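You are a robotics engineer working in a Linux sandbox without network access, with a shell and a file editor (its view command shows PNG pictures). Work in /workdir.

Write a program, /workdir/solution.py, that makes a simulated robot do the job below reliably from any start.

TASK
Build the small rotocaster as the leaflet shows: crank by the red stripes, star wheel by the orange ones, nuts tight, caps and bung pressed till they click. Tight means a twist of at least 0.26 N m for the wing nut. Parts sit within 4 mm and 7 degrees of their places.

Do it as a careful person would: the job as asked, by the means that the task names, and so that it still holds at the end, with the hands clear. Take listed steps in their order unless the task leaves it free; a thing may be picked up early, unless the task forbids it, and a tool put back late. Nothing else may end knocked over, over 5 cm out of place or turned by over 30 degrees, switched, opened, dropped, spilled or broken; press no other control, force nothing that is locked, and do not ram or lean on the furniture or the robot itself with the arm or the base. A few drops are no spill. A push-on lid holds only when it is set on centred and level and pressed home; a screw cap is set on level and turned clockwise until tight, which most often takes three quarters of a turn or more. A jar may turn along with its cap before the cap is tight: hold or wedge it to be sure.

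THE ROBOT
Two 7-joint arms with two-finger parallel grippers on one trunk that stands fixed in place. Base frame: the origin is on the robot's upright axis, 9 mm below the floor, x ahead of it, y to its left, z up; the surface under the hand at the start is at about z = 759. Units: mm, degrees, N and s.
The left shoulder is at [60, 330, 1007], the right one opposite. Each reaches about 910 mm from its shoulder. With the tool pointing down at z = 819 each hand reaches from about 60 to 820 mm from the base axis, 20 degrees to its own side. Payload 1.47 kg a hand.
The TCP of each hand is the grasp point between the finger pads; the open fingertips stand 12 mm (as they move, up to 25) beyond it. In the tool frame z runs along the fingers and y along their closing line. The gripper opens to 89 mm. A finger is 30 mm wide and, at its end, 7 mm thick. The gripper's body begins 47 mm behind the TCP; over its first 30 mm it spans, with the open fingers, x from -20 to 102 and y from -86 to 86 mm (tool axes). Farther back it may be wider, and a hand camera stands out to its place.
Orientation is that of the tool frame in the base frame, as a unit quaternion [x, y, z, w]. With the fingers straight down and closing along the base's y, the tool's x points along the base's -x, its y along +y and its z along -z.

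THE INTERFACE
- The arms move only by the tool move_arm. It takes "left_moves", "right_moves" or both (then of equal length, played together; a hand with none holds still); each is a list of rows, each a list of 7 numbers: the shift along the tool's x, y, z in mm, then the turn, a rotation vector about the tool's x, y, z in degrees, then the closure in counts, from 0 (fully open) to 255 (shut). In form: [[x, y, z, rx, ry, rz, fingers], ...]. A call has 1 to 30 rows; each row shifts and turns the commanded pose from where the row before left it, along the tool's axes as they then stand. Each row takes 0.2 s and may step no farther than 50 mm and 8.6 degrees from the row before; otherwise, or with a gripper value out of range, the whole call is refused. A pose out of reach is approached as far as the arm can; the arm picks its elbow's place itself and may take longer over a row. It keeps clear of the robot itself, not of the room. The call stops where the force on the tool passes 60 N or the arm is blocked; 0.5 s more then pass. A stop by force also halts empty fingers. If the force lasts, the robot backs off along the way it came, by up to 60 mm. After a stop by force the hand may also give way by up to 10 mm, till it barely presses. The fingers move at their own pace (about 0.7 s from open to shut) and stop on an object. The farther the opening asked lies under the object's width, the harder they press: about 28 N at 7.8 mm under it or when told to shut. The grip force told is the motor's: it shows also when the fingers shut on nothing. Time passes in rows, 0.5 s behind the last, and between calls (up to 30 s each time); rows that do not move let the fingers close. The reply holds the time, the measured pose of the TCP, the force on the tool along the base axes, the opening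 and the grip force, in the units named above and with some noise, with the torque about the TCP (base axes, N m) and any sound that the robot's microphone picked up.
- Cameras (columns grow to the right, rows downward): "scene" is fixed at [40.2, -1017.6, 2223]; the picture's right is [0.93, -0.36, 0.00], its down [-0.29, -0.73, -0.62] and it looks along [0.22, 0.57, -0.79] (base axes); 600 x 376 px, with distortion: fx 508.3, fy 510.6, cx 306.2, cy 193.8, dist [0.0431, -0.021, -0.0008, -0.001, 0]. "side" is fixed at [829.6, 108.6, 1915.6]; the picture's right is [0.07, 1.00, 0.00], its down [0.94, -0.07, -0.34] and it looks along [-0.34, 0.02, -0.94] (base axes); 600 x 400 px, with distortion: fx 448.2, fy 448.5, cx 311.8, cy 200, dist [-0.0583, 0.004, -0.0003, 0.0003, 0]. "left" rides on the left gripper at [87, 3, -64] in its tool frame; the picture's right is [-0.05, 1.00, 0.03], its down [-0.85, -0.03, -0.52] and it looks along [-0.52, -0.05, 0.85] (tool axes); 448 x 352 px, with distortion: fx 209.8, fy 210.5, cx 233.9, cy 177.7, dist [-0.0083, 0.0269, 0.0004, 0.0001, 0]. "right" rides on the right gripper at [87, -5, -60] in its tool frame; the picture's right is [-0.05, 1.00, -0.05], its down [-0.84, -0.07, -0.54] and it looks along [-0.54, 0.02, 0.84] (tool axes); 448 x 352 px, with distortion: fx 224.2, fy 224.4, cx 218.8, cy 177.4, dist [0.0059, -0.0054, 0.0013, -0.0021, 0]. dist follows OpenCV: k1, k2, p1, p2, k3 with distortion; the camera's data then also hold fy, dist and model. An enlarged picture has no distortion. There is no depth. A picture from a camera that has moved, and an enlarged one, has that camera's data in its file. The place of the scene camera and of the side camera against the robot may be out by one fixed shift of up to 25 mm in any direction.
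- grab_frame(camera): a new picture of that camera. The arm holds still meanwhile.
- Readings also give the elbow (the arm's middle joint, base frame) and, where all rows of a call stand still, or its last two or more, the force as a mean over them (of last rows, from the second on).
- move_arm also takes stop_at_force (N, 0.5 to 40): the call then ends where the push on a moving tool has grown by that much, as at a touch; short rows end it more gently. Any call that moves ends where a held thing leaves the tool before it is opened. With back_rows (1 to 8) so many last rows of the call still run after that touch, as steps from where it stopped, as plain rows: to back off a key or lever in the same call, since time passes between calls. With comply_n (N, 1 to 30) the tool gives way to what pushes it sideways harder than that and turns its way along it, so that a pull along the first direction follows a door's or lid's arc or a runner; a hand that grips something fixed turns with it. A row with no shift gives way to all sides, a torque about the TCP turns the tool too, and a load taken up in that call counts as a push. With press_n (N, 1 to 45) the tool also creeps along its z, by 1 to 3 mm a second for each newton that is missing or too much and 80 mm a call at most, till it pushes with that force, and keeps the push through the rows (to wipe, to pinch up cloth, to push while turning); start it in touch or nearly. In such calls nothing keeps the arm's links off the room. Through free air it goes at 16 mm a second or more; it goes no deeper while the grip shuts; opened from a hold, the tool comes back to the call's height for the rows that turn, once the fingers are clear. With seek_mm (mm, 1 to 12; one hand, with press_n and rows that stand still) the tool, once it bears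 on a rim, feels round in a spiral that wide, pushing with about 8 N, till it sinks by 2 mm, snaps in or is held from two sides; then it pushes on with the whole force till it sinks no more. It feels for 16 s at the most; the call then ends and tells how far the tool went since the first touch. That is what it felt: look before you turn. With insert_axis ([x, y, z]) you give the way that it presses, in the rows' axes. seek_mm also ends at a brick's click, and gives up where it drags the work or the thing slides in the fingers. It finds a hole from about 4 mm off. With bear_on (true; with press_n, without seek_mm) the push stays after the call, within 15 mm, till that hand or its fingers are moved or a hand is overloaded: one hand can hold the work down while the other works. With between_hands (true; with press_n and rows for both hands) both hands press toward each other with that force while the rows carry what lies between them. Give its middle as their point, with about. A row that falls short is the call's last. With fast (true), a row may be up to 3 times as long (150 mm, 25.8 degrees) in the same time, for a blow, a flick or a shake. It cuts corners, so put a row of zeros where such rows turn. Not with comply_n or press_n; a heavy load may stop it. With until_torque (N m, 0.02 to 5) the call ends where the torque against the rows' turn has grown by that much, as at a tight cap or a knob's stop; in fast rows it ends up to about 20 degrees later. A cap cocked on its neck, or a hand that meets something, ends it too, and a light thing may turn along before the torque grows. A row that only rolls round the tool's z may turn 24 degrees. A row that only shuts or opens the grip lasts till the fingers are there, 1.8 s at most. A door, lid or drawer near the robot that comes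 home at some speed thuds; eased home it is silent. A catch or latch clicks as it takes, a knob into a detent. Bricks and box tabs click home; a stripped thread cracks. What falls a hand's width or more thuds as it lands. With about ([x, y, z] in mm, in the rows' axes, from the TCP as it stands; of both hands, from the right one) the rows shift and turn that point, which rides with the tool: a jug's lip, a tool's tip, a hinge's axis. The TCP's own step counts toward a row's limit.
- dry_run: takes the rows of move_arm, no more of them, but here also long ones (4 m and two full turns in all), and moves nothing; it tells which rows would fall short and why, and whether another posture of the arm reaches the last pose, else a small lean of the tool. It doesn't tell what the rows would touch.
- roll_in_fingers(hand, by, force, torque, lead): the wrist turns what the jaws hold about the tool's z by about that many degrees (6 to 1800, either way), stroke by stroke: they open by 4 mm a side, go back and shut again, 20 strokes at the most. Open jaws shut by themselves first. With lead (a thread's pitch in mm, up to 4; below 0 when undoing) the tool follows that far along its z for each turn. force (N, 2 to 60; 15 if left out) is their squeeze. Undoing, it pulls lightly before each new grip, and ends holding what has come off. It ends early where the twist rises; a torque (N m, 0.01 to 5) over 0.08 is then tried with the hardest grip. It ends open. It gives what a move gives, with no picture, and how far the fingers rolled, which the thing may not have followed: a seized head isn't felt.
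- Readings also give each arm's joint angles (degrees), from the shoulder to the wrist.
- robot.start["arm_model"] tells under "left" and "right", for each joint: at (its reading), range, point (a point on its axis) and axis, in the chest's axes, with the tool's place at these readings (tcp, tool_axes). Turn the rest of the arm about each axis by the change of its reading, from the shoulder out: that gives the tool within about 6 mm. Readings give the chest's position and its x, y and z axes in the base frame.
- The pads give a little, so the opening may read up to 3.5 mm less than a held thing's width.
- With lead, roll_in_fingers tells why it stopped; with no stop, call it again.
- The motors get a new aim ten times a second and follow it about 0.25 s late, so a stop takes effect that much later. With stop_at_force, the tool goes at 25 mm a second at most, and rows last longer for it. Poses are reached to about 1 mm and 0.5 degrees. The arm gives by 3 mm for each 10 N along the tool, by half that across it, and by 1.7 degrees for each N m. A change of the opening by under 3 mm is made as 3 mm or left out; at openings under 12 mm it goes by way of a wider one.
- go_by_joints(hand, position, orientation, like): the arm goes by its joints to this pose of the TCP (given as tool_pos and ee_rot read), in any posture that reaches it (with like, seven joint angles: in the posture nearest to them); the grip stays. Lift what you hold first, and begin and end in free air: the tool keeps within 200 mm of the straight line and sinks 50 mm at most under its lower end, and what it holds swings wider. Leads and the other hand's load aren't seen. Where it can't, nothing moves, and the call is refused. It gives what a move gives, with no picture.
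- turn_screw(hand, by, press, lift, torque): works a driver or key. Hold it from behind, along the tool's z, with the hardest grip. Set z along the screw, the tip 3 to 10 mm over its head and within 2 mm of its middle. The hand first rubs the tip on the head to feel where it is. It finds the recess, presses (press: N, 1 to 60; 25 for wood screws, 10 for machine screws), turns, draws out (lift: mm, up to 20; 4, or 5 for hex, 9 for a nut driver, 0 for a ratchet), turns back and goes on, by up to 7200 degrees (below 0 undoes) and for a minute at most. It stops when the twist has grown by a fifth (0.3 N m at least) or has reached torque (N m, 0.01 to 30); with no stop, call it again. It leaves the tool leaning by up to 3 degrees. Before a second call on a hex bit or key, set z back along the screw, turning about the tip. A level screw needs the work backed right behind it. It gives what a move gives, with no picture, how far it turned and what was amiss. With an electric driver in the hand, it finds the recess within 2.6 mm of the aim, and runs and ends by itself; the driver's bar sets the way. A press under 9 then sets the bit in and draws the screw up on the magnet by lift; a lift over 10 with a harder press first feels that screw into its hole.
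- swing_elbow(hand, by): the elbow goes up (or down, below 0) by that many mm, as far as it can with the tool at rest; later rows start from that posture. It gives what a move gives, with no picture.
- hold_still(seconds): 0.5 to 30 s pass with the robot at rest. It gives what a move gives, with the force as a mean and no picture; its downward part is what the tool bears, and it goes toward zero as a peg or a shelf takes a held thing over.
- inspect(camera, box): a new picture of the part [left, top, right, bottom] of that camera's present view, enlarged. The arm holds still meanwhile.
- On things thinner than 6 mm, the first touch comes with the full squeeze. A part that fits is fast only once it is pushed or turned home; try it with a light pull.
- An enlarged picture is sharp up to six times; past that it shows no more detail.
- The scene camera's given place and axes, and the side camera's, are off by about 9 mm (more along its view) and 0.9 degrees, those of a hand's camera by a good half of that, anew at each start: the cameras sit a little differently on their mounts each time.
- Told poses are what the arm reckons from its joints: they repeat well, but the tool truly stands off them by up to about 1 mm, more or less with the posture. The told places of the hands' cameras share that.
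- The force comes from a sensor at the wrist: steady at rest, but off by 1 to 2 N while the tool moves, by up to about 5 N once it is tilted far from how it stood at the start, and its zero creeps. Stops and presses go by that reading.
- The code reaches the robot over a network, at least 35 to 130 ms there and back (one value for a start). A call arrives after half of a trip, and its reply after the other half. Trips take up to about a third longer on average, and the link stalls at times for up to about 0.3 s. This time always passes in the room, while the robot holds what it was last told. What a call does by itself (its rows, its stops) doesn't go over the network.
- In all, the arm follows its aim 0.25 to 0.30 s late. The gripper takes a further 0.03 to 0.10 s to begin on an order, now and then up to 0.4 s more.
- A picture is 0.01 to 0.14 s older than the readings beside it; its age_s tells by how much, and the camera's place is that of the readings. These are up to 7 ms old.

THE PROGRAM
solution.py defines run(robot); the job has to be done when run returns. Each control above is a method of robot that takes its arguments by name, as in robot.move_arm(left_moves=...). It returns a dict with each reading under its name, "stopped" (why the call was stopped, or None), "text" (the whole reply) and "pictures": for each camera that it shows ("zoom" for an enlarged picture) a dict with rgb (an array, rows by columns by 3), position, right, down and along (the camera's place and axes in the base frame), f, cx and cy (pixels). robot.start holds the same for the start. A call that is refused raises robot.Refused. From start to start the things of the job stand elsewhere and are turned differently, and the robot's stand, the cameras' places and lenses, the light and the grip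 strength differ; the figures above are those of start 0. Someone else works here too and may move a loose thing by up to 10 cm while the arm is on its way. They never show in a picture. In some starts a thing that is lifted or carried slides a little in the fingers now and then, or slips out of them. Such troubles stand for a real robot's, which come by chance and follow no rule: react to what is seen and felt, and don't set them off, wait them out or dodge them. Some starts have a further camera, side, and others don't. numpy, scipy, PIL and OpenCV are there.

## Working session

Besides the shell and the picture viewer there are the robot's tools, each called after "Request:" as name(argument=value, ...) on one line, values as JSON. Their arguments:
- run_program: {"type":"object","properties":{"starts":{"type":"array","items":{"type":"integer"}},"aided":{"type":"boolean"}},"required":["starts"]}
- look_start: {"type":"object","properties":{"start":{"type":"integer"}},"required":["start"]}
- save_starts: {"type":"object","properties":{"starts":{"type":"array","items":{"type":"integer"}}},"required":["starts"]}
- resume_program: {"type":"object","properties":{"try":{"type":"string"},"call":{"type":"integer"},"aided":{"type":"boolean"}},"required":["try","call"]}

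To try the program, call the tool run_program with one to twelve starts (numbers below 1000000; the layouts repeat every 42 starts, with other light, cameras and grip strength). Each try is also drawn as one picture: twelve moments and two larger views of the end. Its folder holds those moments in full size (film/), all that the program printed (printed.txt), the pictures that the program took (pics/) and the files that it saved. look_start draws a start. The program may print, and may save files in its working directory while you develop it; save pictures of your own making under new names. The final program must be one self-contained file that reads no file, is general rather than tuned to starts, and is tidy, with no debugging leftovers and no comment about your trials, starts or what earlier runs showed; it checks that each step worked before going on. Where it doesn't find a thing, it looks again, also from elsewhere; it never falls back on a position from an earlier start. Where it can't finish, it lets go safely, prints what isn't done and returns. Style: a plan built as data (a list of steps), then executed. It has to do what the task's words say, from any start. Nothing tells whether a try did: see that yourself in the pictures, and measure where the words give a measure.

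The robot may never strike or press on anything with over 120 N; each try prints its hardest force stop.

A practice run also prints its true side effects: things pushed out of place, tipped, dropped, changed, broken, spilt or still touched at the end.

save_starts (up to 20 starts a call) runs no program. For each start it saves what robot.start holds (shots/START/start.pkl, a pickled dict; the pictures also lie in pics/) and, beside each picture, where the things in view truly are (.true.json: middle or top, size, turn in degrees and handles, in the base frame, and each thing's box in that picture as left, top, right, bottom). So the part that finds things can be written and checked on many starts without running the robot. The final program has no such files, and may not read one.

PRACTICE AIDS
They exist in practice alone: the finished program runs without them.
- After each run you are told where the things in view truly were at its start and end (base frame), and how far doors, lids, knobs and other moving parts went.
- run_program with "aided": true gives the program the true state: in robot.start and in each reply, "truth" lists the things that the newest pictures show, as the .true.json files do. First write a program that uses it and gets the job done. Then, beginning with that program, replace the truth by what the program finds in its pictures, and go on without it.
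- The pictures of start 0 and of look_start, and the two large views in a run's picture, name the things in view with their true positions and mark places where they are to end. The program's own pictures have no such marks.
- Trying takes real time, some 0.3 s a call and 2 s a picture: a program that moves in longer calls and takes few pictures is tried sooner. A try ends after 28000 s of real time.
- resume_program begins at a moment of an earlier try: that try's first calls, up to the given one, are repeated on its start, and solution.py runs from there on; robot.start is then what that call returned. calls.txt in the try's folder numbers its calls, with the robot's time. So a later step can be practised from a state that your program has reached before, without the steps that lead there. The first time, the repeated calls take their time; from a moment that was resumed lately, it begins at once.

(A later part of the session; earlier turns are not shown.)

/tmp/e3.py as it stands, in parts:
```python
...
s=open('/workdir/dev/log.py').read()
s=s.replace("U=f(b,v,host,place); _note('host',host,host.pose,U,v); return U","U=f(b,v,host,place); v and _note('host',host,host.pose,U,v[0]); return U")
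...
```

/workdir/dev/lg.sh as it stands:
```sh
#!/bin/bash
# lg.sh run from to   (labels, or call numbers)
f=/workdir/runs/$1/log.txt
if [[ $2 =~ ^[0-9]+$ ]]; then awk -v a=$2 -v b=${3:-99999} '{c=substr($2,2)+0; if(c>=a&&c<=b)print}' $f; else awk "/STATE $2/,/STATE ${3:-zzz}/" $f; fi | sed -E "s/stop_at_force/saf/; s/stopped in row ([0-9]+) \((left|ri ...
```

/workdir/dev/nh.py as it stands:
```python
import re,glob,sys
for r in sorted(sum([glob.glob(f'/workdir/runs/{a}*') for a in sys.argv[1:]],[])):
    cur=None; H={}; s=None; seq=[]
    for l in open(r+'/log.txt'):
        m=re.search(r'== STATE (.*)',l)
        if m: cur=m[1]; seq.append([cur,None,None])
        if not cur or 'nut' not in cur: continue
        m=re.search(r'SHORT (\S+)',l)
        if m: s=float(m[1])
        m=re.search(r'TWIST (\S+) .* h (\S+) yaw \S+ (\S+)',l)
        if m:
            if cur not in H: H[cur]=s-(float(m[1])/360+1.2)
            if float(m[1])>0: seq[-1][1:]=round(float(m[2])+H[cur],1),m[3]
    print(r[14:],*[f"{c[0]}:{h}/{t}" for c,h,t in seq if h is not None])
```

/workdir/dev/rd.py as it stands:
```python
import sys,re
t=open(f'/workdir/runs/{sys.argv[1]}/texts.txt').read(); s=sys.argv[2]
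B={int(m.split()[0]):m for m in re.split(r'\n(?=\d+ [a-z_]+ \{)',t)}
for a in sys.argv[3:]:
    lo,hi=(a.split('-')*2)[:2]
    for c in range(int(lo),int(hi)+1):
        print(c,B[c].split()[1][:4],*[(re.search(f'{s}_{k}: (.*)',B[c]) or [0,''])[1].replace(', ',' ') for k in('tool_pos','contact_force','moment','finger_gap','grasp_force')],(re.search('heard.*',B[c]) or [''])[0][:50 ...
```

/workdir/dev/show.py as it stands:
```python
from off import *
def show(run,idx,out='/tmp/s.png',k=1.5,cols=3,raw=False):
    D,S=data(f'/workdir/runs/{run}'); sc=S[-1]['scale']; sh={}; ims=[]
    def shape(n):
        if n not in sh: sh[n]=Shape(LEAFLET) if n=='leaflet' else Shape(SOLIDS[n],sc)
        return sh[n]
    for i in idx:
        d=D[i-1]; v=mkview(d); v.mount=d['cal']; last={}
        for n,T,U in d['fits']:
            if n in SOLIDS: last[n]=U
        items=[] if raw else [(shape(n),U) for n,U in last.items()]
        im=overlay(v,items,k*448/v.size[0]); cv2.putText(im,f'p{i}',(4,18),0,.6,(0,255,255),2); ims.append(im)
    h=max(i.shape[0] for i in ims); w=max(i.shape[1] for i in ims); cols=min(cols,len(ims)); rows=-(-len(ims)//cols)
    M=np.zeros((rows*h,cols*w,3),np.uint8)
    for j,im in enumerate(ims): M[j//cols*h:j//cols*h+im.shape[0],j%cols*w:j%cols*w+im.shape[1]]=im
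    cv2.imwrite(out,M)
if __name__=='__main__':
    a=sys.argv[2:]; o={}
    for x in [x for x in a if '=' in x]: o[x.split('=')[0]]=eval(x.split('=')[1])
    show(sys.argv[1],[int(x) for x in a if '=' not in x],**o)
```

Request:
run_program(starts=[168,170,171,172,174,175,176,177,178,182])

```text
start 168: the program ran to its end; ended at 1844 s after 1105 calls; force stops 0; side effects: none; picture: runs/046_start168/film.png
truly, at the start (base frame, mm): caster base board middle [487.0, 142.0, 779.0], turned -163.0 degrees; upright middle [715.0, -181.0, 833.0], turned 174.0 degrees; frame rest middle [454.0, 519.0, 815.0], turned 126.0 degrees; upright middle [709.0, -237.0, 833.0], turned 174.0 degrees; frame rest middle [394.0, 604.0, 815.0], turned -104.0 degrees; striker peg middle [780.0, -297.0, 781.0], turned -173.0 degrees; outer frame middle [644.0, 541.0, 772.0], turned 58.0 degrees; inner frame middle [340.0, 314.0, 791.0], turned -84.0 degrees; star wheel middle [648.0, -293.0, 779.0], turned 78.0 degrees; crank middle [611.0, -45.0, 768.0], turned 119.0 degrees; lower mould half middle [496.0, -389.0, 772.0], turned -109.0 degrees; upper mould half middle [368.0, -430.0, 770.0], turned 12.0 degrees; clamp batten middle [496.0, -263.0, 764.0], turned 114.0 degrees; blue bearing cap middle [560.0, -330.0, 769.0], turned -82.0 degrees; blue bearing cap middle [602.0, -142.0, 766.0], turned 155.0 degrees; black bearing cap middle [648.0, -409.0, 766.0], turned -29.0 degrees
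truly, at the end (base frame, mm): caster base board middle [487.0, 142.0, 779.0], turned -163.0 degrees; upright middle [603.0, 177.0, 834.0], turned 107.0 degrees; frame rest middle [469.0, 202.0, 823.0], turned -163.0 degrees; upright middle [371.0, 107.0, 834.0], turned -73.0 degrees; frame rest middle [506.0, 81.0, 823.0], turned 17.0 degrees; striker peg middle [467.0, 136.0, 788.0], turned -133.0 degrees; outer frame middle [478.0, 139.0, 891.0], turned -163.0 degrees; inner frame middle [484.0, 151.0, 910.0], turned -163.0 degrees; star wheel middle [460.0, 230.0, 895.0], turned 17.0 degrees; crank middle [328.0, 119.0, 893.0], turned -163.0 degrees; lower mould half middle [487.0, 142.0, 896.0], turned -164.0 degrees; upper mould half middle [487.0, 142.0, 915.0], turned 16.0 degrees; clamp batten middle [487.0, 142.0, 929.0], turned 16.0 degrees; blue bearing cap middle [371.0, 107.0, 902.0], turned 107.0 degrees; blue bearing cap middle [603.0, 177.0, 902.0], turned -73.0 degrees; black bearing cap middle [508.0, 72.0, 902.0], turned -163.0 degrees
c1102 The rotocaster is built.
c1102 real 2648 cpu 202 pics 174

start 170: the program ran to its end; ended at 1963 s after 1205 calls; force stops 1, the hardest at 60 N; side effects: none; picture: runs/046_start170/film.png
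truly, at the start (base frame, mm): caster base board middle [466.0, 22.0, 764.0], turned 92.0 degrees; upright middle [751.0, -202.0, 820.0], turned -159.0 degrees; frame rest middle [308.0, 505.0, 801.0], turned 170.0 degrees; upright middle [772.0, -257.0, 820.0], turned -159.0 degrees; frame rest middle [416.0, 527.0, 801.0], turned 121.0 degrees; striker peg middle [650.0, -103.0, 766.0], turned -72.0 degrees; outer frame middle [744.0, 536.0, 757.0], turned -80.0 degrees; inner frame middle [502.0, 320.0, 777.0], turned 171.0 degrees; star wheel middle [728.0, -373.0, 750.0], turned 97.0 degrees; crank middle [737.0, -90.0, 752.0], turned -155.0 degrees; lower mould half middle [401.0, -424.0, 756.0], turned -59.0 degrees; upper mould half middle [528.0, -381.0, 754.0], turned 3.0 degrees; clamp batten middle [536.0, -539.0, 748.0], turned -164.0 degrees; blue bearing cap middle [624.0, -292.0, 750.0], turned 6.0 degrees; blue bearing cap middle [525.0, -232.0, 750.0], turned 125.0 degrees; black bearing cap middle [592.0, -193.0, 753.0], turned -59.0 degrees
truly, at the end (base frame, mm): caster base board middle [466.0, 22.0, 764.0], turned 92.0 degrees; upright middle [463.0, 150.0, 821.0], turned -178.0 degrees; frame rest middle [400.0, 21.0, 810.0], turned -89.0 degrees; upright middle [470.0, -106.0, 821.0], turned -178.0 degrees; frame rest middle [534.0, 24.0, 810.0], turned 91.0 degrees; striker peg middle [466.0, 43.0, 773.0], turned 21.0 degrees; outer frame middle [466.0, 34.0, 882.0], turned 92.0 degrees; inner frame middle [478.0, 24.0, 902.0], turned 91.0 degrees; star wheel middle [566.0, 26.0, 886.0], turned 0.0 degrees; crank middle [488.0, 191.0, 884.0], turned 92.0 degrees; lower mould half middle [468.0, 24.0, 887.0], turned -88.0 degrees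; upper mould half middle [469.0, 23.0, 907.0], turned 92.0 degrees; clamp batten middle [468.0, 23.0, 922.0], turned -88.0 degrees; blue bearing cap middle [463.0, 150.0, 893.0], turned 3.0 degrees; blue bearing cap middle [470.0, -106.0, 893.0], turned -178.0 degrees; black bearing cap middle [543.0, 26.0, 893.0], turned 91.0 degrees
c141 plain-side rest: the rest has slipped out of the fingers
c490 orange-side frame cap: the fingers missed the black cap
c674 star wheel: the star wheel has slipped out of the fingers
c1205 The rotocaster is built.
c1205 real 2551 cpu 188 pics 198

start 171: the program ran to its end; ended at 1972 s after 1139 calls; force stops 1, the hardest at 60 N; side effects: none; picture: runs/046_start171/film.png
truly, at the start (base frame, mm): caster base board middle [459.0, 39.0, 764.0], turned -7.0 degrees; upright middle [691.0, -285.0, 818.0], turned 175.0 degrees; frame rest middle [305.0, 370.0, 799.0], turned -97.0 degrees; upright middle [685.0, -341.0, 818.0], turned 175.0 degrees; frame rest middle [455.0, 379.0, 799.0], turned 126.0 degrees; striker peg middle [536.0, -431.0, 766.0], turned 38.0 degrees; outer frame middle [700.0, 437.0, 757.0], turned 63.0 degrees; inner frame middle [464.0, 249.0, 776.0], turned 85.0 degrees; star wheel middle [771.0, -408.0, 764.0], turned 103.0 degrees; crank middle [489.0, -181.0, 752.0], turned 95.0 degrees; lower mould half middle [380.0, -652.0, 757.0], turned 37.0 degrees; upper mould half middle [721.0, -121.0, 754.0], turned -43.0 degrees; clamp batten middle [480.0, -285.0, 749.0], turned -98.0 degrees; black bearing cap middle [396.0, -306.0, 751.0], turned 133.0 degrees; black bearing cap middle [553.0, -369.0, 751.0], turned 22.0 degrees; blue bearing cap middle [605.0, -403.0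, 753.0], turned -93.0 degrees
truly, at the end (base frame, mm): caster base board middle [459.0, 39.0, 764.0], turned -7.0 degrees; upright middle [339.0, 53.0, 819.0], turned -97.0 degrees; frame rest middle [467.0, 102.0, 808.0], turned -7.0 degrees; upright middle [580.0, 25.0, 819.0], turned 83.0 degrees; frame rest middle [452.0, -24.0, 808.0], turned -7.0 degrees; outer frame middle [470.0, 38.0, 876.0], turned -6.0 degrees; inner frame middle [460.0, 30.0, 895.0], turned -7.0 degrees; star wheel middle [450.0, -52.0, 880.0], turned -7.0 degrees; crank middle [615.0, -3.0, 878.0], turned -7.0 degrees; lower mould half middle [461.0, 40.0, 881.0], turned -6.0 degrees; upper mould half middle [461.0, 40.0, 899.0], turned 174.0 degrees; clamp batten middle [461.0, 40.0, 914.0], turned 174.0 degrees; black bearing cap middle [580.0, 25.0, 887.0], turned 83.0 degrees; black bearing cap middle [339.0, 53.0, 887.0], turned 85.0 degrees; blue bearing cap middle [452.0, -33.0, 887.0], turned -6.0 degrees; blue bearing cap middle [469.0, 111.0, 887.0], turned -7.0 degrees
c1139 The rotocaster is built.
c1139 real 2704 cpu 224 pics 177

start 172: the program ran to its end; ended at 1829 s after 1109 calls; force stops 0; side effects: none; picture: runs/046_start172/film.png
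truly, at the start (base frame, mm): caster base board middle [530.0, 176.0, 776.0], turned -177.0 degrees; upright middle [733.0, -143.0, 832.0], turned -169.0 degrees; frame rest middle [372.0, 546.0, 813.0], turned -62.0 degrees; upright middle [744.0, -200.0, 832.0], turned -169.0 degrees; frame rest middle [392.0, 630.0, 813.0], turned -41.0 degrees; striker peg middle [831.0, -396.0, 778.0], turned 99.0 degrees; outer frame middle [794.0, 514.0, 769.0], turned -67.0 degrees; inner frame middle [401.0, 373.0, 789.0], turned -88.0 degrees; star wheel middle [646.0, -322.0, 776.0], turned 107.0 degrees; crank middle [442.0, -497.0, 764.0], turned 144.0 degrees; lower mould half middle [751.0, -38.0, 768.0], turned -21.0 degrees; upper mould half middle [402.0, -307.0, 766.0], turned 131.0 degrees; clamp batten middle [462.0, -114.0, 760.0], turned 53.0 degrees; blue bearing cap middle [358.0, -115.0, 762.0], turned -105.0 degrees; blue bearing cap middle [467.0, -212.0, 762.0], turned -138.0 degrees; black bearing cap middle [651.0, -62.0, 762.0], turned 137.0 degrees
truly, at the end (base frame, mm): caster base board middle [530.0, 176.0, 776.0], turned -177.0 degrees; upright middle [657.0, 184.0, 833.0], turned -87.0 degrees; frame rest middle [534.0, 109.0, 822.0], turned 3.0 degrees; upright middle [404.0, 169.0, 833.0], turned -87.0 degrees; frame rest middle [527.0, 242.0, 822.0], turned 3.0 degrees; striker peg middle [509.0, 175.0, 785.0], turned 113.0 degrees; outer frame middle [521.0, 176.0, 893.0], turned -177.0 degrees; inner frame middle [531.0, 186.0, 913.0], turned -177.0 degrees; star wheel middle [526.0, 272.0, 897.0], turned -177.0 degrees; crank middle [364.0, 192.0, 895.0], turned -177.0 degrees; lower mould half middle [531.0, 176.0, 898.0],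 turned 3.0 degrees; upper mould half middle [531.0, 176.0, 917.0], turned -177.0 degrees; clamp batten middle [531.0, 176.0, 933.0], turned -177.0 degrees; blue bearing cap middle [657.0, 184.0, 904.0], turned -87.0 degrees; blue bearing cap middle [404.0, 169.0, 904.0], turned 94.0 degrees; black bearing cap middle [527.0, 252.0, 904.0], turned 4.0 degrees
c70 peg: the peg has slipped out of the fingers
c1109 The rotocaster is built.
c1109 real 2512 cpu 172 pics 177

start 174: the program ran to its end; ended at 2083 s after 1211 calls; force stops 0; side effects: none; picture: runs/046_start174/film.png
truly, at the start (base frame, mm): caster base board middle [427.0, 23.0, 774.0], turned 143.0 degrees; upright middle [657.0, -279.0, 834.0], turned 170.0 degrees; frame rest middle [407.0, 639.0, 813.0], turned -172.0 degrees; upright middle [646.0, -341.0, 834.0], turned 168.0 degrees; frame rest middle [335.0, 516.0, 813.0], turned -43.0 degrees; striker peg middle [360.0, -455.0, 776.0], turned -124.0 degrees; outer frame middle [703.0, 408.0, 766.0], turned -13.0 degrees; inner frame middle [359.0, 357.0, 787.0], turned 78.0 degrees; star wheel middle [635.0, -404.0, 793.0], turned 80.0 degrees; crank middle [281.0, -580.0, 761.0], turned 119.0 degrees; lower mould half middle [726.0, -545.0, 766.0], turned -138.0 degrees; upper mould half middle [478.0, -562.0, 763.0], turned -50.0 degrees; clamp batten middle [326.0, -212.0, 757.0], turned -170.0 degrees; black bearing cap middle [492.0, -248.0, 759.0], turned -176.0 degrees; black bearing cap middle [549.0, -324.0, 759.0], turned -98.0 degrees; blue bearing cap middle [444.0, -348.0, 759.0], turned -166.0 degrees
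truly, at the end (base frame, mm): caster base board middle [427.0, 23.0, 774.0], turned 143.0 degrees; upright middle [536.0, -59.0, 835.0], turned -127.0 degrees; frame rest middle [384.0, -33.0, 823.0], turned 143.0 degrees; upright middle [319.0, 106.0, 835.0], turned -127.0 degrees; frame rest middle [471.0, 80.0, 823.0], turned -37.0 degrees; striker peg middle [409.0, 37.0, 783.0], turned 87.0 degrees; outer frame middle [420.0, 30.0, 900.0], turned 143.0 degrees; inner frame middle [435.0, 32.0, 921.0], turned 143.0 degrees; star wheel middle [491.0, 106.0, 903.0], turned 143.0 degrees; crank middle [303.0, 153.0, 902.0], turned 143.0 degrees; lower mould half middle [428.0, 24.0, 905.0], turned -37.0 degrees; upper mould half middle [428.0, 24.0, 926.0], turned -37.0 degrees; clamp batten middle [428.0, 24.0, 942.0], turned 143.0 degrees; black bearing cap middle [536.0, -59.0, 911.0], turned -127.0 degrees; black bearing cap middle [319.0, 106.0, 911.0], turned 53.0 degrees; blue bearing cap middle [478.0, 88.0, 911.0], turned -37.0 degrees
c76 peg: the peg has slipped out of the fingers
c324 inner frame: the inner frame has slipped out of the fingers
c506 orange-side frame cap: the fingers missed the blue cap
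c532 orange-side frame cap: the blue cap has slipped out of the fingers
c1211 The rotocaster is built.
c1211 real 2709 cpu 287 pics 202

start 175: the program ran to its end; ended at 2174 s after 1286 calls; force stops 0; side effects: none; picture: runs/046_start175/film.png
truly, at the start (base frame, mm): caster base board middle [583.0, 183.0, 763.0], turned 11.0 degrees; upright middle [666.0, -42.0, 817.0], turned -160.0 degrees; frame rest middle [352.0, 672.0, 799.0], turned 1.0 degrees; upright middle [685.0, -95.0, 817.0], turned -160.0 degrees; frame rest middle [355.0, 301.0, 799.0], turned 0.0 degrees; striker peg middle [587.0, 49.0, 765.0], turned 47.0 degrees; outer frame middle [553.0, 626.0, 756.0], turned -86.0 degrees; inner frame middle [347.0, 456.0, 776.0], turned 98.0 degrees; star wheel middle [704.0, -149.0, 780.0], turned 110.0 degrees; crank middle [525.0, -408.0, 752.0], turned 66.0 degrees; lower mould half middle [380.0, -44.0, 756.0], turned -153.0 degrees; upper mould half middle [475.0, -118.0, 754.0], turned 6.0 degrees; clamp batten middle [421.0, -251.0, 748.0], turned -118.0 degrees; blue bearing cap middle [534.0, -4.0, 750.0], turned -162.0 degrees; blue bearing cap middle [602.0, -224.0, 750.0], turned 61.0 degrees; black bearing cap middle [334.0, -155.0, 750.0], turned 30.0 degrees
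truly, at the end (base frame, mm): caster base board middle [583.0, 183.0, 763.0], turned 11.0 degrees; upright middle [703.0, 206.0, 818.0], turned 101.0 degrees; frame rest middle [596.0, 121.0, 807.0], turned 11.0 degrees; upright middle [464.0, 160.0, 818.0], turned -79.0 degrees; frame rest middle [572.0, 246.0, 807.0], turned 11.0 degrees; striker peg middle [603.0, 187.0, 772.0], turned 48.0 degrees; outer frame middle [594.0, 186.0, 876.0], turned 11.0 degrees; inner frame middle [586.0, 175.0, 895.0], turned 11.0 degrees; star wheel middle [601.0, 94.0, 880.0], turned -171.0 degrees; crank middle [746.0, 189.0, 878.0], turned 11.0 degrees; lower mould half middle [584.0, 184.0, 881.0], turned 11.0 degrees; upper mould half middle [584.0, 184.0, 900.0], turned 10.0 degrees; clamp batten middle [584.0, 184.0, 915.0], turned 10.0 degrees; blue bearing cap middle [464.0, 160.0, 887.0], turned 101.0 degrees; blue bearing cap middle [703.0, 206.0, 887.0], turned 100.0 degrees; black bearing cap middle [598.0, 112.0, 887.0], turned -171.0 degrees
c232 outer frame: the outer frame isn't where it was
c591 plain-side frame cap: the black cap doesn't sit in its place
c1286 The rotocaster is built.
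c1286 real 3050 cpu 274 pics 203

start 176: the program ran to its end; ended at 1794 s after 1141 calls; force stops 1, the hardest at 78 N; side effects: none; picture: runs/046_start176/film.png
truly, at the start (base frame, mm): caster base board middle [577.0, -51.0, 775.0], turned -87.0 degrees; upright middle [688.0, -293.0, 831.0], turned -8.0 degrees; frame rest middle [445.0, 487.0, 811.0], turned 121.0 degrees; upright middle [679.0, -351.0, 831.0], turned 172.0 degrees; frame rest middle [531.0, 494.0, 811.0], turned -54.0 degrees; striker peg middle [315.0, -382.0, 777.0], turned -37.0 degrees; outer frame middle [796.0, 229.0, 767.0], turned 177.0 degrees; inner frame middle [446.0, 308.0, 787.0], turned 62.0 degrees; star wheel middle [730.0, -436.0, 775.0], turned 94.0 degrees; crank middle [472.0, -444.0, 762.0], turned -120.0 degrees; lower mould half middle [492.0, -590.0, 767.0], turned 80.0 degrees; upper mould half middle [299.0, -526.0, 764.0], turned -51.0 degrees; clamp batten middle [353.0, -9.0, 758.0], turned -104.0 degrees; blue bearing cap middle [430.0, -248.0, 760.0], turned -11.0 degrees; blue bearing cap middle [491.0, -511.0, 760.0], turned -140.0 degrees; black bearing cap middle [509.0, -361.0, 760.0], turned 100.0 degrees
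truly, at the end (base frame, mm): caster base board middle [577.0, -51.0, 775.0], turned -87.0 degrees; upright middle [584.0, -177.0, 831.0], turned 3.0 degrees; frame rest middle [644.0, -48.0, 820.0], turned 93.0 degrees; upright middle [571.0, 76.0, 831.0], turned 3.0 degrees; frame rest middle [512.0, -54.0, 820.0], turned 93.0 degrees; striker peg middle [578.0, -73.0, 783.0], turned -162.0 degrees; outer frame middle [578.0, -60.0, 892.0], turned -87.0 degrees; inner frame middle [569.0, -50.0, 912.0], turned -87.0 degrees; star wheel middle [482.0, -54.0, 895.0], turned -87.0 degrees; crank middle [560.0, -216.0, 894.0], turned -87.0 degrees; lower mould half middle [579.0, -49.0, 897.0], turned 93.0 degrees; upper mould half middle [579.0, -49.0, 916.0], turned 93.0 degrees; clamp batten middle [579.0, -49.0, 931.0], turned 93.0 degrees; blue bearing cap middle [571.0, 76.0, 903.0], turned 3.0 degrees; blue bearing cap middle [584.0, -177.0, 903.0], turned -177.0 degrees; black bearing cap middle [654.0, -46.0, 903.0], turned -87.0 degrees
c672 lower mould: the lower mould has slipped out of the fingers
c1141 The rotocaster is built.
c1141 real 2394 cpu 182 pics 181

start 177: the program ran to its end; ended at 1912 s after 1143 calls; force stops 0; side effects: none; picture: runs/046_start177/film.png
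truly, at the start (base frame, mm): caster base board middle [404.0, 158.0, 778.0], turned -174.0 degrees; upright middle [676.0, -188.0, 837.0], turned -155.0 degrees; frame rest middle [576.0, 640.0, 817.0], turned 35.0 degrees; upright middle [703.0, -244.0, 837.0], turned -155.0 degrees; frame rest middle [321.0, 618.0, 817.0], turned 162.0 degrees; striker peg middle [269.0, -451.0, 780.0], turned 120.0 degrees; outer frame middle [677.0, 491.0, 770.0], turned 1.0 degrees; inner frame middle [324.0, 414.0, 791.0], turned -92.0 degrees; star wheel middle [730.0, -301.0, 796.0], turned 115.0 degrees; crank middle [511.0, -62.0, 765.0], turned 124.0 degrees; lower mould half middle [402.0, -454.0, 769.0], turned -75.0 degrees; upper mould half middle [437.0, -113.0, 767.0], turned 82.0 degrees; clamp batten middle [272.0, -280.0, 760.0], turned -99.0 degrees; blue bearing cap middle [393.0, -187.0, 763.0], turned -14.0 degrees; blue bearing cap middle [521.0, -172.0, 763.0], turned -58.0 degrees; black bearing cap middle [555.0, -497.0, 763.0], turned 164.0 degrees
truly, at the end (base frame, mm): caster base board middle [404.0, 158.0, 778.0], turned -174.0 degrees; upright middle [538.0, 173.0, 838.0], turned -84.0 degrees; frame rest middle [412.0, 88.0, 826.0], turned -174.0 degrees; upright middle [270.0, 144.0, 838.0], turned -84.0 degrees; frame rest middle [397.0, 228.0, 826.0], turned 6.0 degrees; striker peg middle [381.0, 156.0, 787.0], turned -49.0 degrees; outer frame middle [395.0, 158.0, 902.0], turned -174.0 degrees; inner frame middle [404.0, 169.0, 923.0], turned -174.0 degrees; star wheel middle [395.0, 260.0, 906.0], turned -173.0 degrees; crank middle [227.0, 167.0, 904.0], turned -174.0 degrees; lower mould half middle [406.0, 157.0, 908.0],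 turned 6.0 degrees; upper mould half middle [406.0, 157.0, 928.0], turned -175.0 degrees; clamp batten middle [404.0, 157.0, 944.0], turned 5.0 degrees; blue bearing cap middle [538.0, 173.0, 914.0], turned -84.0 degrees; blue bearing cap middle [270.0, 144.0, 914.0], turned 96.0 degrees; black bearing cap middle [397.0, 239.0, 914.0], turned -173.0 degrees
c419 orange-side frame cap: the black cap isn't where it was
c739 first wing nut: the wing nut has slipped out of the fingers
c1143 The rotocaster is built.
c1143 real 2696 cpu 195 pics 177

start 178: the program ran to its end; ended at 1929 s after 1215 calls; force stops 0; side effects: none; picture: runs/046_start178/film.png
truly, at the start (base frame, mm): caster base board middle [505.0, 72.0, 763.0], turned 27.0 degrees; upright middle [816.0, -308.0, 818.0], turned 163.0 degrees; frame rest middle [408.0, 518.0, 799.0], turned 165.0 degrees; upright middle [800.0, -363.0, 818.0], turned 163.0 degrees; frame rest middle [417.0, 410.0, 799.0], turned -9.0 degrees; striker peg middle [520.0, -610.0, 765.0], turned -28.0 degrees; outer frame middle [696.0, 442.0, 756.0], turned -57.0 degrees; inner frame middle [414.0, 264.0, 775.0], turned -60.0 degrees; star wheel middle [783.0, -418.0, 780.0], turned 73.0 degrees; crank middle [482.0, -437.0, 751.0], turned 34.0 degrees; lower mould half middle [665.0, -563.0, 755.0], turned -7.0 degrees; upper mould half middle [469.0, -191.0, 753.0], turned -117.0 degrees; clamp batten middle [631.0, -101.0, 747.0], turned 21.0 degrees; black bearing cap middle [632.0, -187.0, 749.0], turned -119.0 degrees; black bearing cap middle [481.0, -306.0, 749.0], turned -103.0 degrees; blue bearing cap middle [583.0, -277.0, 749.0], turned -51.0 degrees
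truly, at the end (base frame, mm): caster base board middle [505.0, 72.0, 763.0], turned 27.0 degrees; upright middle [395.0, 14.0, 819.0], turned 117.0 degrees; frame rest middle [535.0, 14.0, 808.0], turned 28.0 degrees; upright middle [615.0, 129.0, 819.0], turned -63.0 degrees; frame rest middle [475.0, 130.0, 808.0], turned 27.0 degrees; striker peg middle [523.0, 82.0, 771.0], turned 3.0 degrees; outer frame middle [515.0, 77.0, 878.0], turned 27.0 degrees; inner frame middle [510.0, 64.0, 897.0], turned 27.0 degrees; star wheel middle [549.0, -11.0, 881.0], turned 27.0 degrees; crank middle [662.0, 125.0, 879.0], turned 27.0 degrees; lower mould half middle [506.0, 73.0, 883.0], turned 27.0 degrees; upper mould half middle [506.0, 73.0, 901.0], turned -153.0 degrees; clamp batten middle [506.0, 72.0, 916.0], turned 27.0 degrees; black bearing cap middle [615.0, 129.0, 888.0], turned -62.0 degrees; black bearing cap middle [395.0, 14.0, 888.0], turned 119.0 degrees; blue bearing cap middle [540.0, 6.0, 888.0], turned -153.0 degrees
c301 plain-side upright: the upright won't go in
c1205 The rotocaster is built.
c1205 real 2861 cpu 204 pics 187

start 182: the program ran to its end; ended at 1812 s after 1128 calls; force stops 0; side effects: none; picture: runs/046_start182/film.png
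truly, at the start (base frame, mm): caster base board middle [545.0, -109.0, 768.0], turned -85.0 degrees; upright middle [720.0, -404.0, 824.0], turned 168.0 degrees; frame rest middle [473.0, 396.0, 805.0], turned -35.0 degrees; upright middle [707.0, -461.0, 824.0], turned 168.0 degrees; frame rest middle [593.0, 290.0, 805.0], turned 75.0 degrees; striker peg middle [333.0, -370.0, 770.0], turned -2.0 degrees; outer frame middle [816.0, 367.0, 760.0], turned 65.0 degrees; inner frame middle [398.0, 235.0, 781.0], turned 179.0 degrees; star wheel middle [598.0, -478.0, 768.0], turned -19.0 degrees; crank middle [440.0, -686.0, 755.0], turned -42.0 degrees; lower mould half middle [326.0, -225.0, 760.0], turned 145.0 degrees; upper mould half middle [386.0, -524.0, 757.0], turned -73.0 degrees; clamp batten middle [436.0, -394.0, 752.0], turned 165.0 degrees; black bearing cap middle [299.0, -411.0, 753.0], turned 118.0 degrees; black bearing cap middle [496.0, -463.0, 753.0], turned -41.0 degrees; blue bearing cap middle [619.0, -401.0, 753.0], turned 130.0 degrees
truly, at the end (base frame, mm): caster base board middle [546.0, -108.0, 768.0], turned -85.0 degrees; upright middle [534.0, 19.0, 825.0], turned -175.0 degrees; frame rest middle [479.0, -114.0, 814.0], turned 95.0 degrees; upright middle [556.0, -236.0, 825.0], turned -175.0 degrees; frame rest middle [613.0, -102.0, 814.0], turned 95.0 degrees; striker peg middle [548.0, -130.0, 777.0], turned -79.0 degrees; outer frame middle [546.0, -118.0, 886.0], turned -85.0 degrees; inner frame middle [536.0, -109.0, 906.0], turned -85.0 degrees; star wheel middle [448.0, -116.0, 890.0], turned 95.0 degrees; crank middle [533.0, -277.0, 888.0], turned -85.0 degrees; lower mould half middle [546.0, -108.0, 891.0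], turned -85.0 degrees; upper mould half middle [546.0, -108.0, 911.0], turned 95.0 degrees; clamp batten middle [545.0, -108.0, 926.0], turned -85.0 degrees; black bearing cap middle [556.0, -236.0, 897.0], turned -177.0 degrees; black bearing cap middle [534.0, 19.0, 897.0], turned 5.0 degrees; blue bearing cap middle [468.0, -114.0, 897.0], turned 94.0 degrees
c1125 The rotocaster is built.
c1125 real 2480 cpu 190 pics 178
```

```bash
cd /workdir; python3 dev/nh.py 046 | cut -c1-100; grep -n -i "passed\|60 N\|force stop" runs/046_start176/log.txt | cut -c1-260 | head -3; for a in "045_start148 396 409" "045_start149 512 525" "046_start170 478 491" "046_start174 494 507"; do set -- $a; dev/lg.sh $a | grep -v go_b | cut -c1-130; python3 dev/rd.py $1 right $(($3-3))-$(($3-2)) | cut -c1-100; done; dev/lg.sh 046_start178 195 302 | grep "hand\|SHORT\|take" | cut -c1-100 | head -14
```

```text
046_start168 f:1.2/0.03 s:-0.7/0.14 f:-0.0/0.43 s:-0.2/0.42 f:-0.2/0.43
046_start170 f:1.2/0.04 s:0.3/0.12 f:0.1/0.4 s:-0.4/0.39 f:-0.1/0.55
046_start171 f:1.4/0.0 s:-0.7/0.16 f:-0.3/0.79 s:0.4/0.39 f:0.4/0.72
046_start172 f:1.5/0.02 s:0.3/0.15 f:-0.3/0.39 s:-0.0/0.41 f:0.5/0.44
046_start174 f:1.4/0.03 s:-0.4/0.13 f:0.4/0.39 s:-0.4/0.43 f:0.0/0.46
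046_start175 f:1.3/0.03 s:-0.8/0.15 f:-0.5/0.39 s:0.4/0.42 f:-0.1/0.45
046_start176 f:1.0/0.03 s:0.2/0.17 f:-0.3/0.4 s:-0.4/0.41 f:-0.2/0.5
046_start177 f:1.6/0.0 s:0.2/0.12 f:-0.1/0.41 s:-0.2/0.43 f:0.6/0.51
046_start178 f:1.3/0.02 s:-0.2/0.13 f:-0.4/0.74 s:-0.2/0.45 f:-0.1/0.57
046_start182 f:1.4/0.02 s:-0.2/0.14 f:-0.2/0.41 s:0.1/0.48 f:0.1/0.49
639:[2365s c1119 p174]    move r {'press_n': 44.6} -> stopped in row 3 (right hand): the force on the tool passed its limit at 78 N (the readings are from after the {'heard': 'snap'} [578.2 -50.  976.3] F [-1.7 -0.7  3.3] M [0.   0.09 0.01] g 0.0
[c399 p79] host upright [.8 .1 -.] [.1 . -.] sup .81
[c399 p79] CHECK 1 True [-.3 .2 1.2 -.2 -.5 -.1]
[c399 p79] == STATE plain-side uprights cap
[c399 p79] take black cap right 21.35 [38, 53] w 38.76 [460. -453. 765.]
[c403 p80] sight black cap [-.3 -1.1 .2] [.6 . .8] sup .83
[c408 p80] PRINT plain-side uprights cap: the fingers missed the black cap
406 move [455.4 -454.0 788.5] [-1.1 0.2 0.0] [-0.03 -0.13 -0.06] 59.3 0.1 
407 move [455.5 -454.0 788.4] [-0.7 0.5 0.1] [-0.05 -0.07 -0.07] 0.0 21.3 
[c514 p97] host outer frame [.3 -1.7 .3] [-. . -.2] sup .82
[c514 p97] CHECK 1 True [-.5 -.1 1.7 -.2 -.5 -.4]
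[c514 p97] == STATE plain-side frame cap
[c514 p97] take blue cap right 38.21 [45, 45] w 36.72 [491. -282. 757.]
[c519 p98] sight blue cap [. -.6 -.] [-.9 -. .9] sup .94
[c524 p98] PRINT plain-side frame cap: the fingers missed the blue cap
522 move [481.6 -284.6 781.6] [0.3 1.3 0.9] [-0.17 0.12 -0.13] 57.2 0.2 
523 move [481.5 -284.5 781.7] [0.3 1.4 0.6] [-0.16 0.08 -0.14] 0.0 20.7 
[c480 p98] host upright [-1.4 1.7 .1] [-.3 -. .3] sup .77
[c480 p98] CHECK 1 True [-1.8 .2 .6 -.1 -.6 .6]
[c480 p98] == STATE orange-side frame cap
[c480 p98] take black cap right 1.59 [0, 0] w 37.8 [592. -194. 752.]
[c484 p99] sight black cap [.1 -.1 .] [-. . .1] sup .87
[c490 p99] PRINT orange-side frame cap: the fingers missed the black cap
488 move [597.6 -190.2 772.6] [1.0 1.1 -0.4] [-0.17 0.14 0.0] 58.0 0.1 
489 move [597.5 -190.2 772.7] [0.9 1.0 -0.4] [-0.16 0.13 0.01] 0.0 21.4 
[c494 p100] r {p1} [534.6 -58. 946.1] F [.1 .1 .9] M [.03 -.04 .02] g .0
[c499 p101] host upright [-1. -.6 -1.] [. -.1 .1] sup .71
[c499 p101] CHECK 1 True [-.2 -1.4 1. -.7 .1 .6]
[c499 p101] == STATE orange-side frame cap
[c499 p101] take blue cap right 2.72 [0, 0] w 40.28 [370. -363. 758.]
[c502 p102] sight blue cap [-.5 -.8 .] [. . .6] sup .91
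[c506 p102] PRINT orange-side frame cap: the fingers missed the blue cap
504 move [369.1 -361.7 778.3] [-0.2 -0.7 0.1] [0.11 -0.05 0.02] 60.0 0.0 
505 move [369.2 -361.7 778.4] [-0.2 -0.5 0.0] [0.09 -0.05 0.02] 0.0 21.3 
[c206 p52] hand upright [-2.2 -.5 1.] [.6 .5 .7] sup .78
[c211 p54] hand upright [.7 -.4 .] [-.4 .6 .] sup .84
[c214 p54] SHORT 30.45
[c218 p55] hand upright [.7 . 2.2] [.1 1.1 .3] sup .84
[c221 p55] SHORT 28.09
[c225 p56] hand upright [1.3 .6 .5] [.3 .8 .1] sup .88
[c229 p56] SHORT 27.61
[c233 p57] hand upright [-1.1 .1 6.1] [-.4 .9 -.1] sup .87
[c234 p58] hand upright [-.9 .2 7.6] [-.3 -.1 -.1] sup .76
[c234 p58] hand upright [-.5 -.1 .] [-. .5 -.] sup .85
[c240 p58] SHORT 19.97
[c244 p59] hand upright [-.3 -.1 -.2] [.1 -.3 .] sup .62
[c249 p59] SHORT 20.09
[c253 p60] hand upright [-1.4 .1 1.] [-.6 2.1 -.3] sup .86
```

View /workdir/runs/046_start171/film.png

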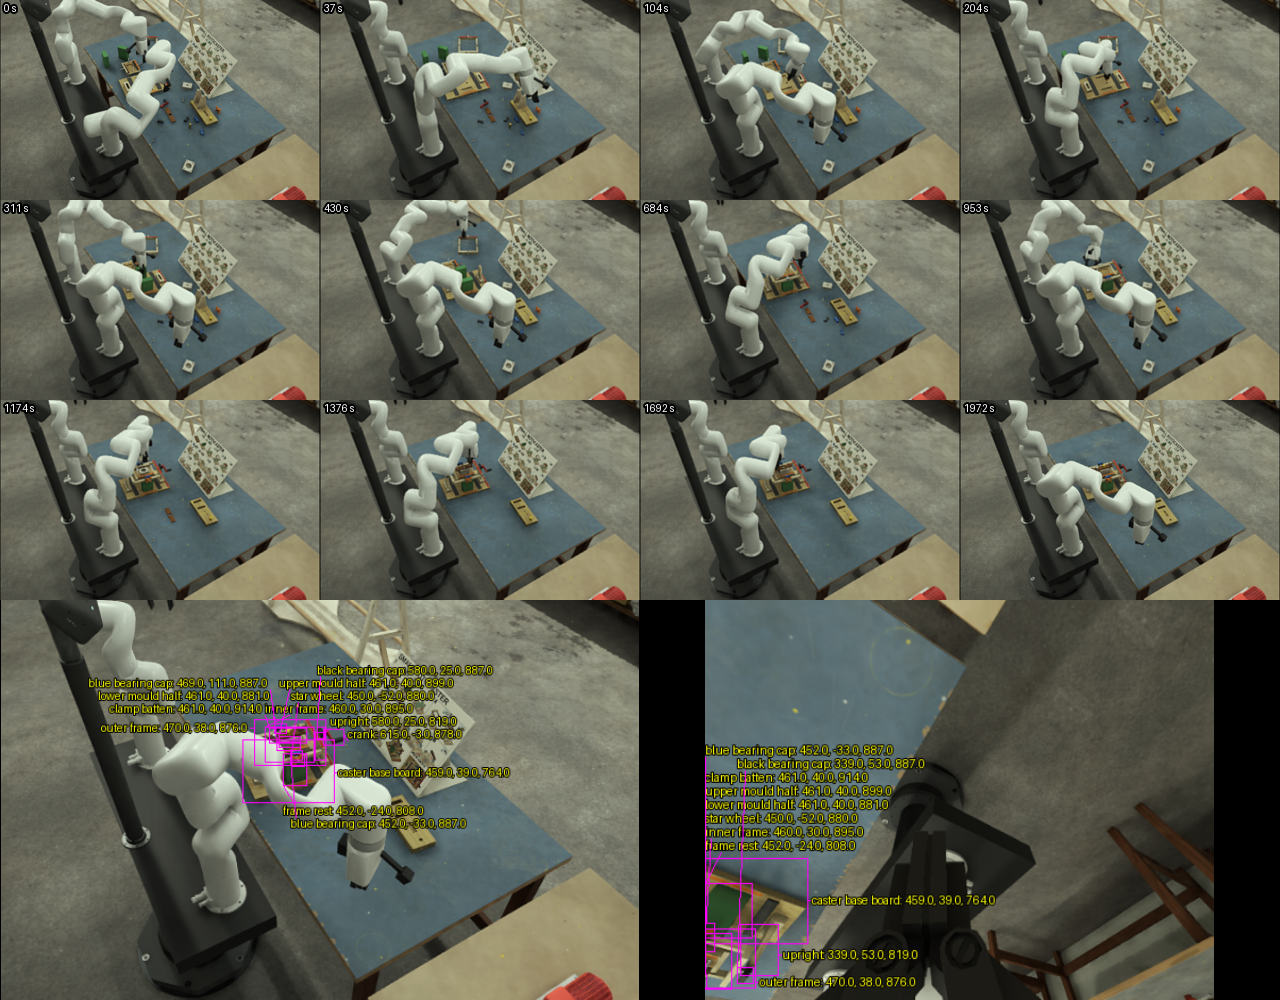

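```bash
cd /workdir; for a in "045_start148 409 425" "045_start149 525 541" "046_start170 491 507" "046_start174 507 523"; do dev/lg.sh $a | grep examine | cut -c1-130; done; dev/lg.sh 046_start171 "inner frame" | grep "sight outer\|CHECK" | head -3 | cut -c1-100; dev/lg.sh 046_start178 190 302 | grep "TOUCH\|SHORT\|take" | cut -c1-80 | head -16; cd dev; python3 show.py 046_start171 53 57 59 k=1 cols=3 raw=1; cp /tmp/s.png /tmp/s1.png; python3 show.py 046_start178 52 54 55 56 57 58 k=1 cols=3; python3 -c "
import cv2,numpy as np
cv2.imwrite('/tmp/s.png',np.vstack([cv2.imread('/tmp/s1.png'),cv2.imread('/tmp/s.png')]))"
```

```text
[c423 p86] examine black cap .76 [497.4 -519.6 765.7] [.01 -1. .]
[c539 p104] examine blue cap .85 [565.4 -223.2 756.9] [-.01 -1. .01]
[c507 p105] examine black cap .73 [667.2 -174.7 752.8] [.02 . 1.]
[c521 p107] examine blue cap .73 [434.7 -418.4 757.8] [. 1. .02]
[c293 p71] sight outer frame [-.1 -.4 .] [-. -. -.3] sup .85
[c312 p74] CHECK 1 True [-.1 -.7 -.3 .2 -.1 -.1]
[c387 p84] CHECK 1 True [.2 .9 1.5 .9 . .1]
[c192 p50] take upright right 3.2 [22, 23] w 14.27 [816. -308. 817.]
[c213 p54] r {saf: 3} TOUCH [395.7 14.4 906.5] F [-.6 -.6 .9] M [-.04 -.01 -.01]
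[c214 p54] SHORT 30.45
[c220 p55] r {saf: 3} TOUCH [394.5 14.1 906.] F [-.4 -.3 .3] M [-.02 .02 .] g 14
[c221 p55] SHORT 28.09
[c228 p56] r {saf: 3} TOUCH [394.7 12.6 905.6] F [-.2 . .3] M [-.01 -.04 -.05] g
[c229 p56] SHORT 27.61
[c239 p58] r {saf: 3} TOUCH [394.9 12.9 905.5] F [-.7 -.3 .2] M [-.01 .06 -.02] 
[c240 p58] SHORT 19.97
[c248 p59] r {saf: 3} TOUCH [394.6 13.3 905.4] F [.7 -.2 .3] M [.1 -.04 -.05] g 
[c249 p59] SHORT 20.09
[c258 p60] r {saf: 3} TOUCH [394.5 16.6 904.5] F [-.3 -.7 -.2] M [.05 .07 -.11] 
[c259 p60] SHORT 17.68
[c267 p61] r {saf: 3} TOUCH [393.6 18.3 903.3] F [. -.5 .5] M [.04 -.02 -.02] g 
[c268 p61] SHORT 16.54
[c278 p63] r {saf: 3} TOUCH [396.2 18.2 907.] F [.1 -.4 .3] M [-.01 -.01 -.02] g
```

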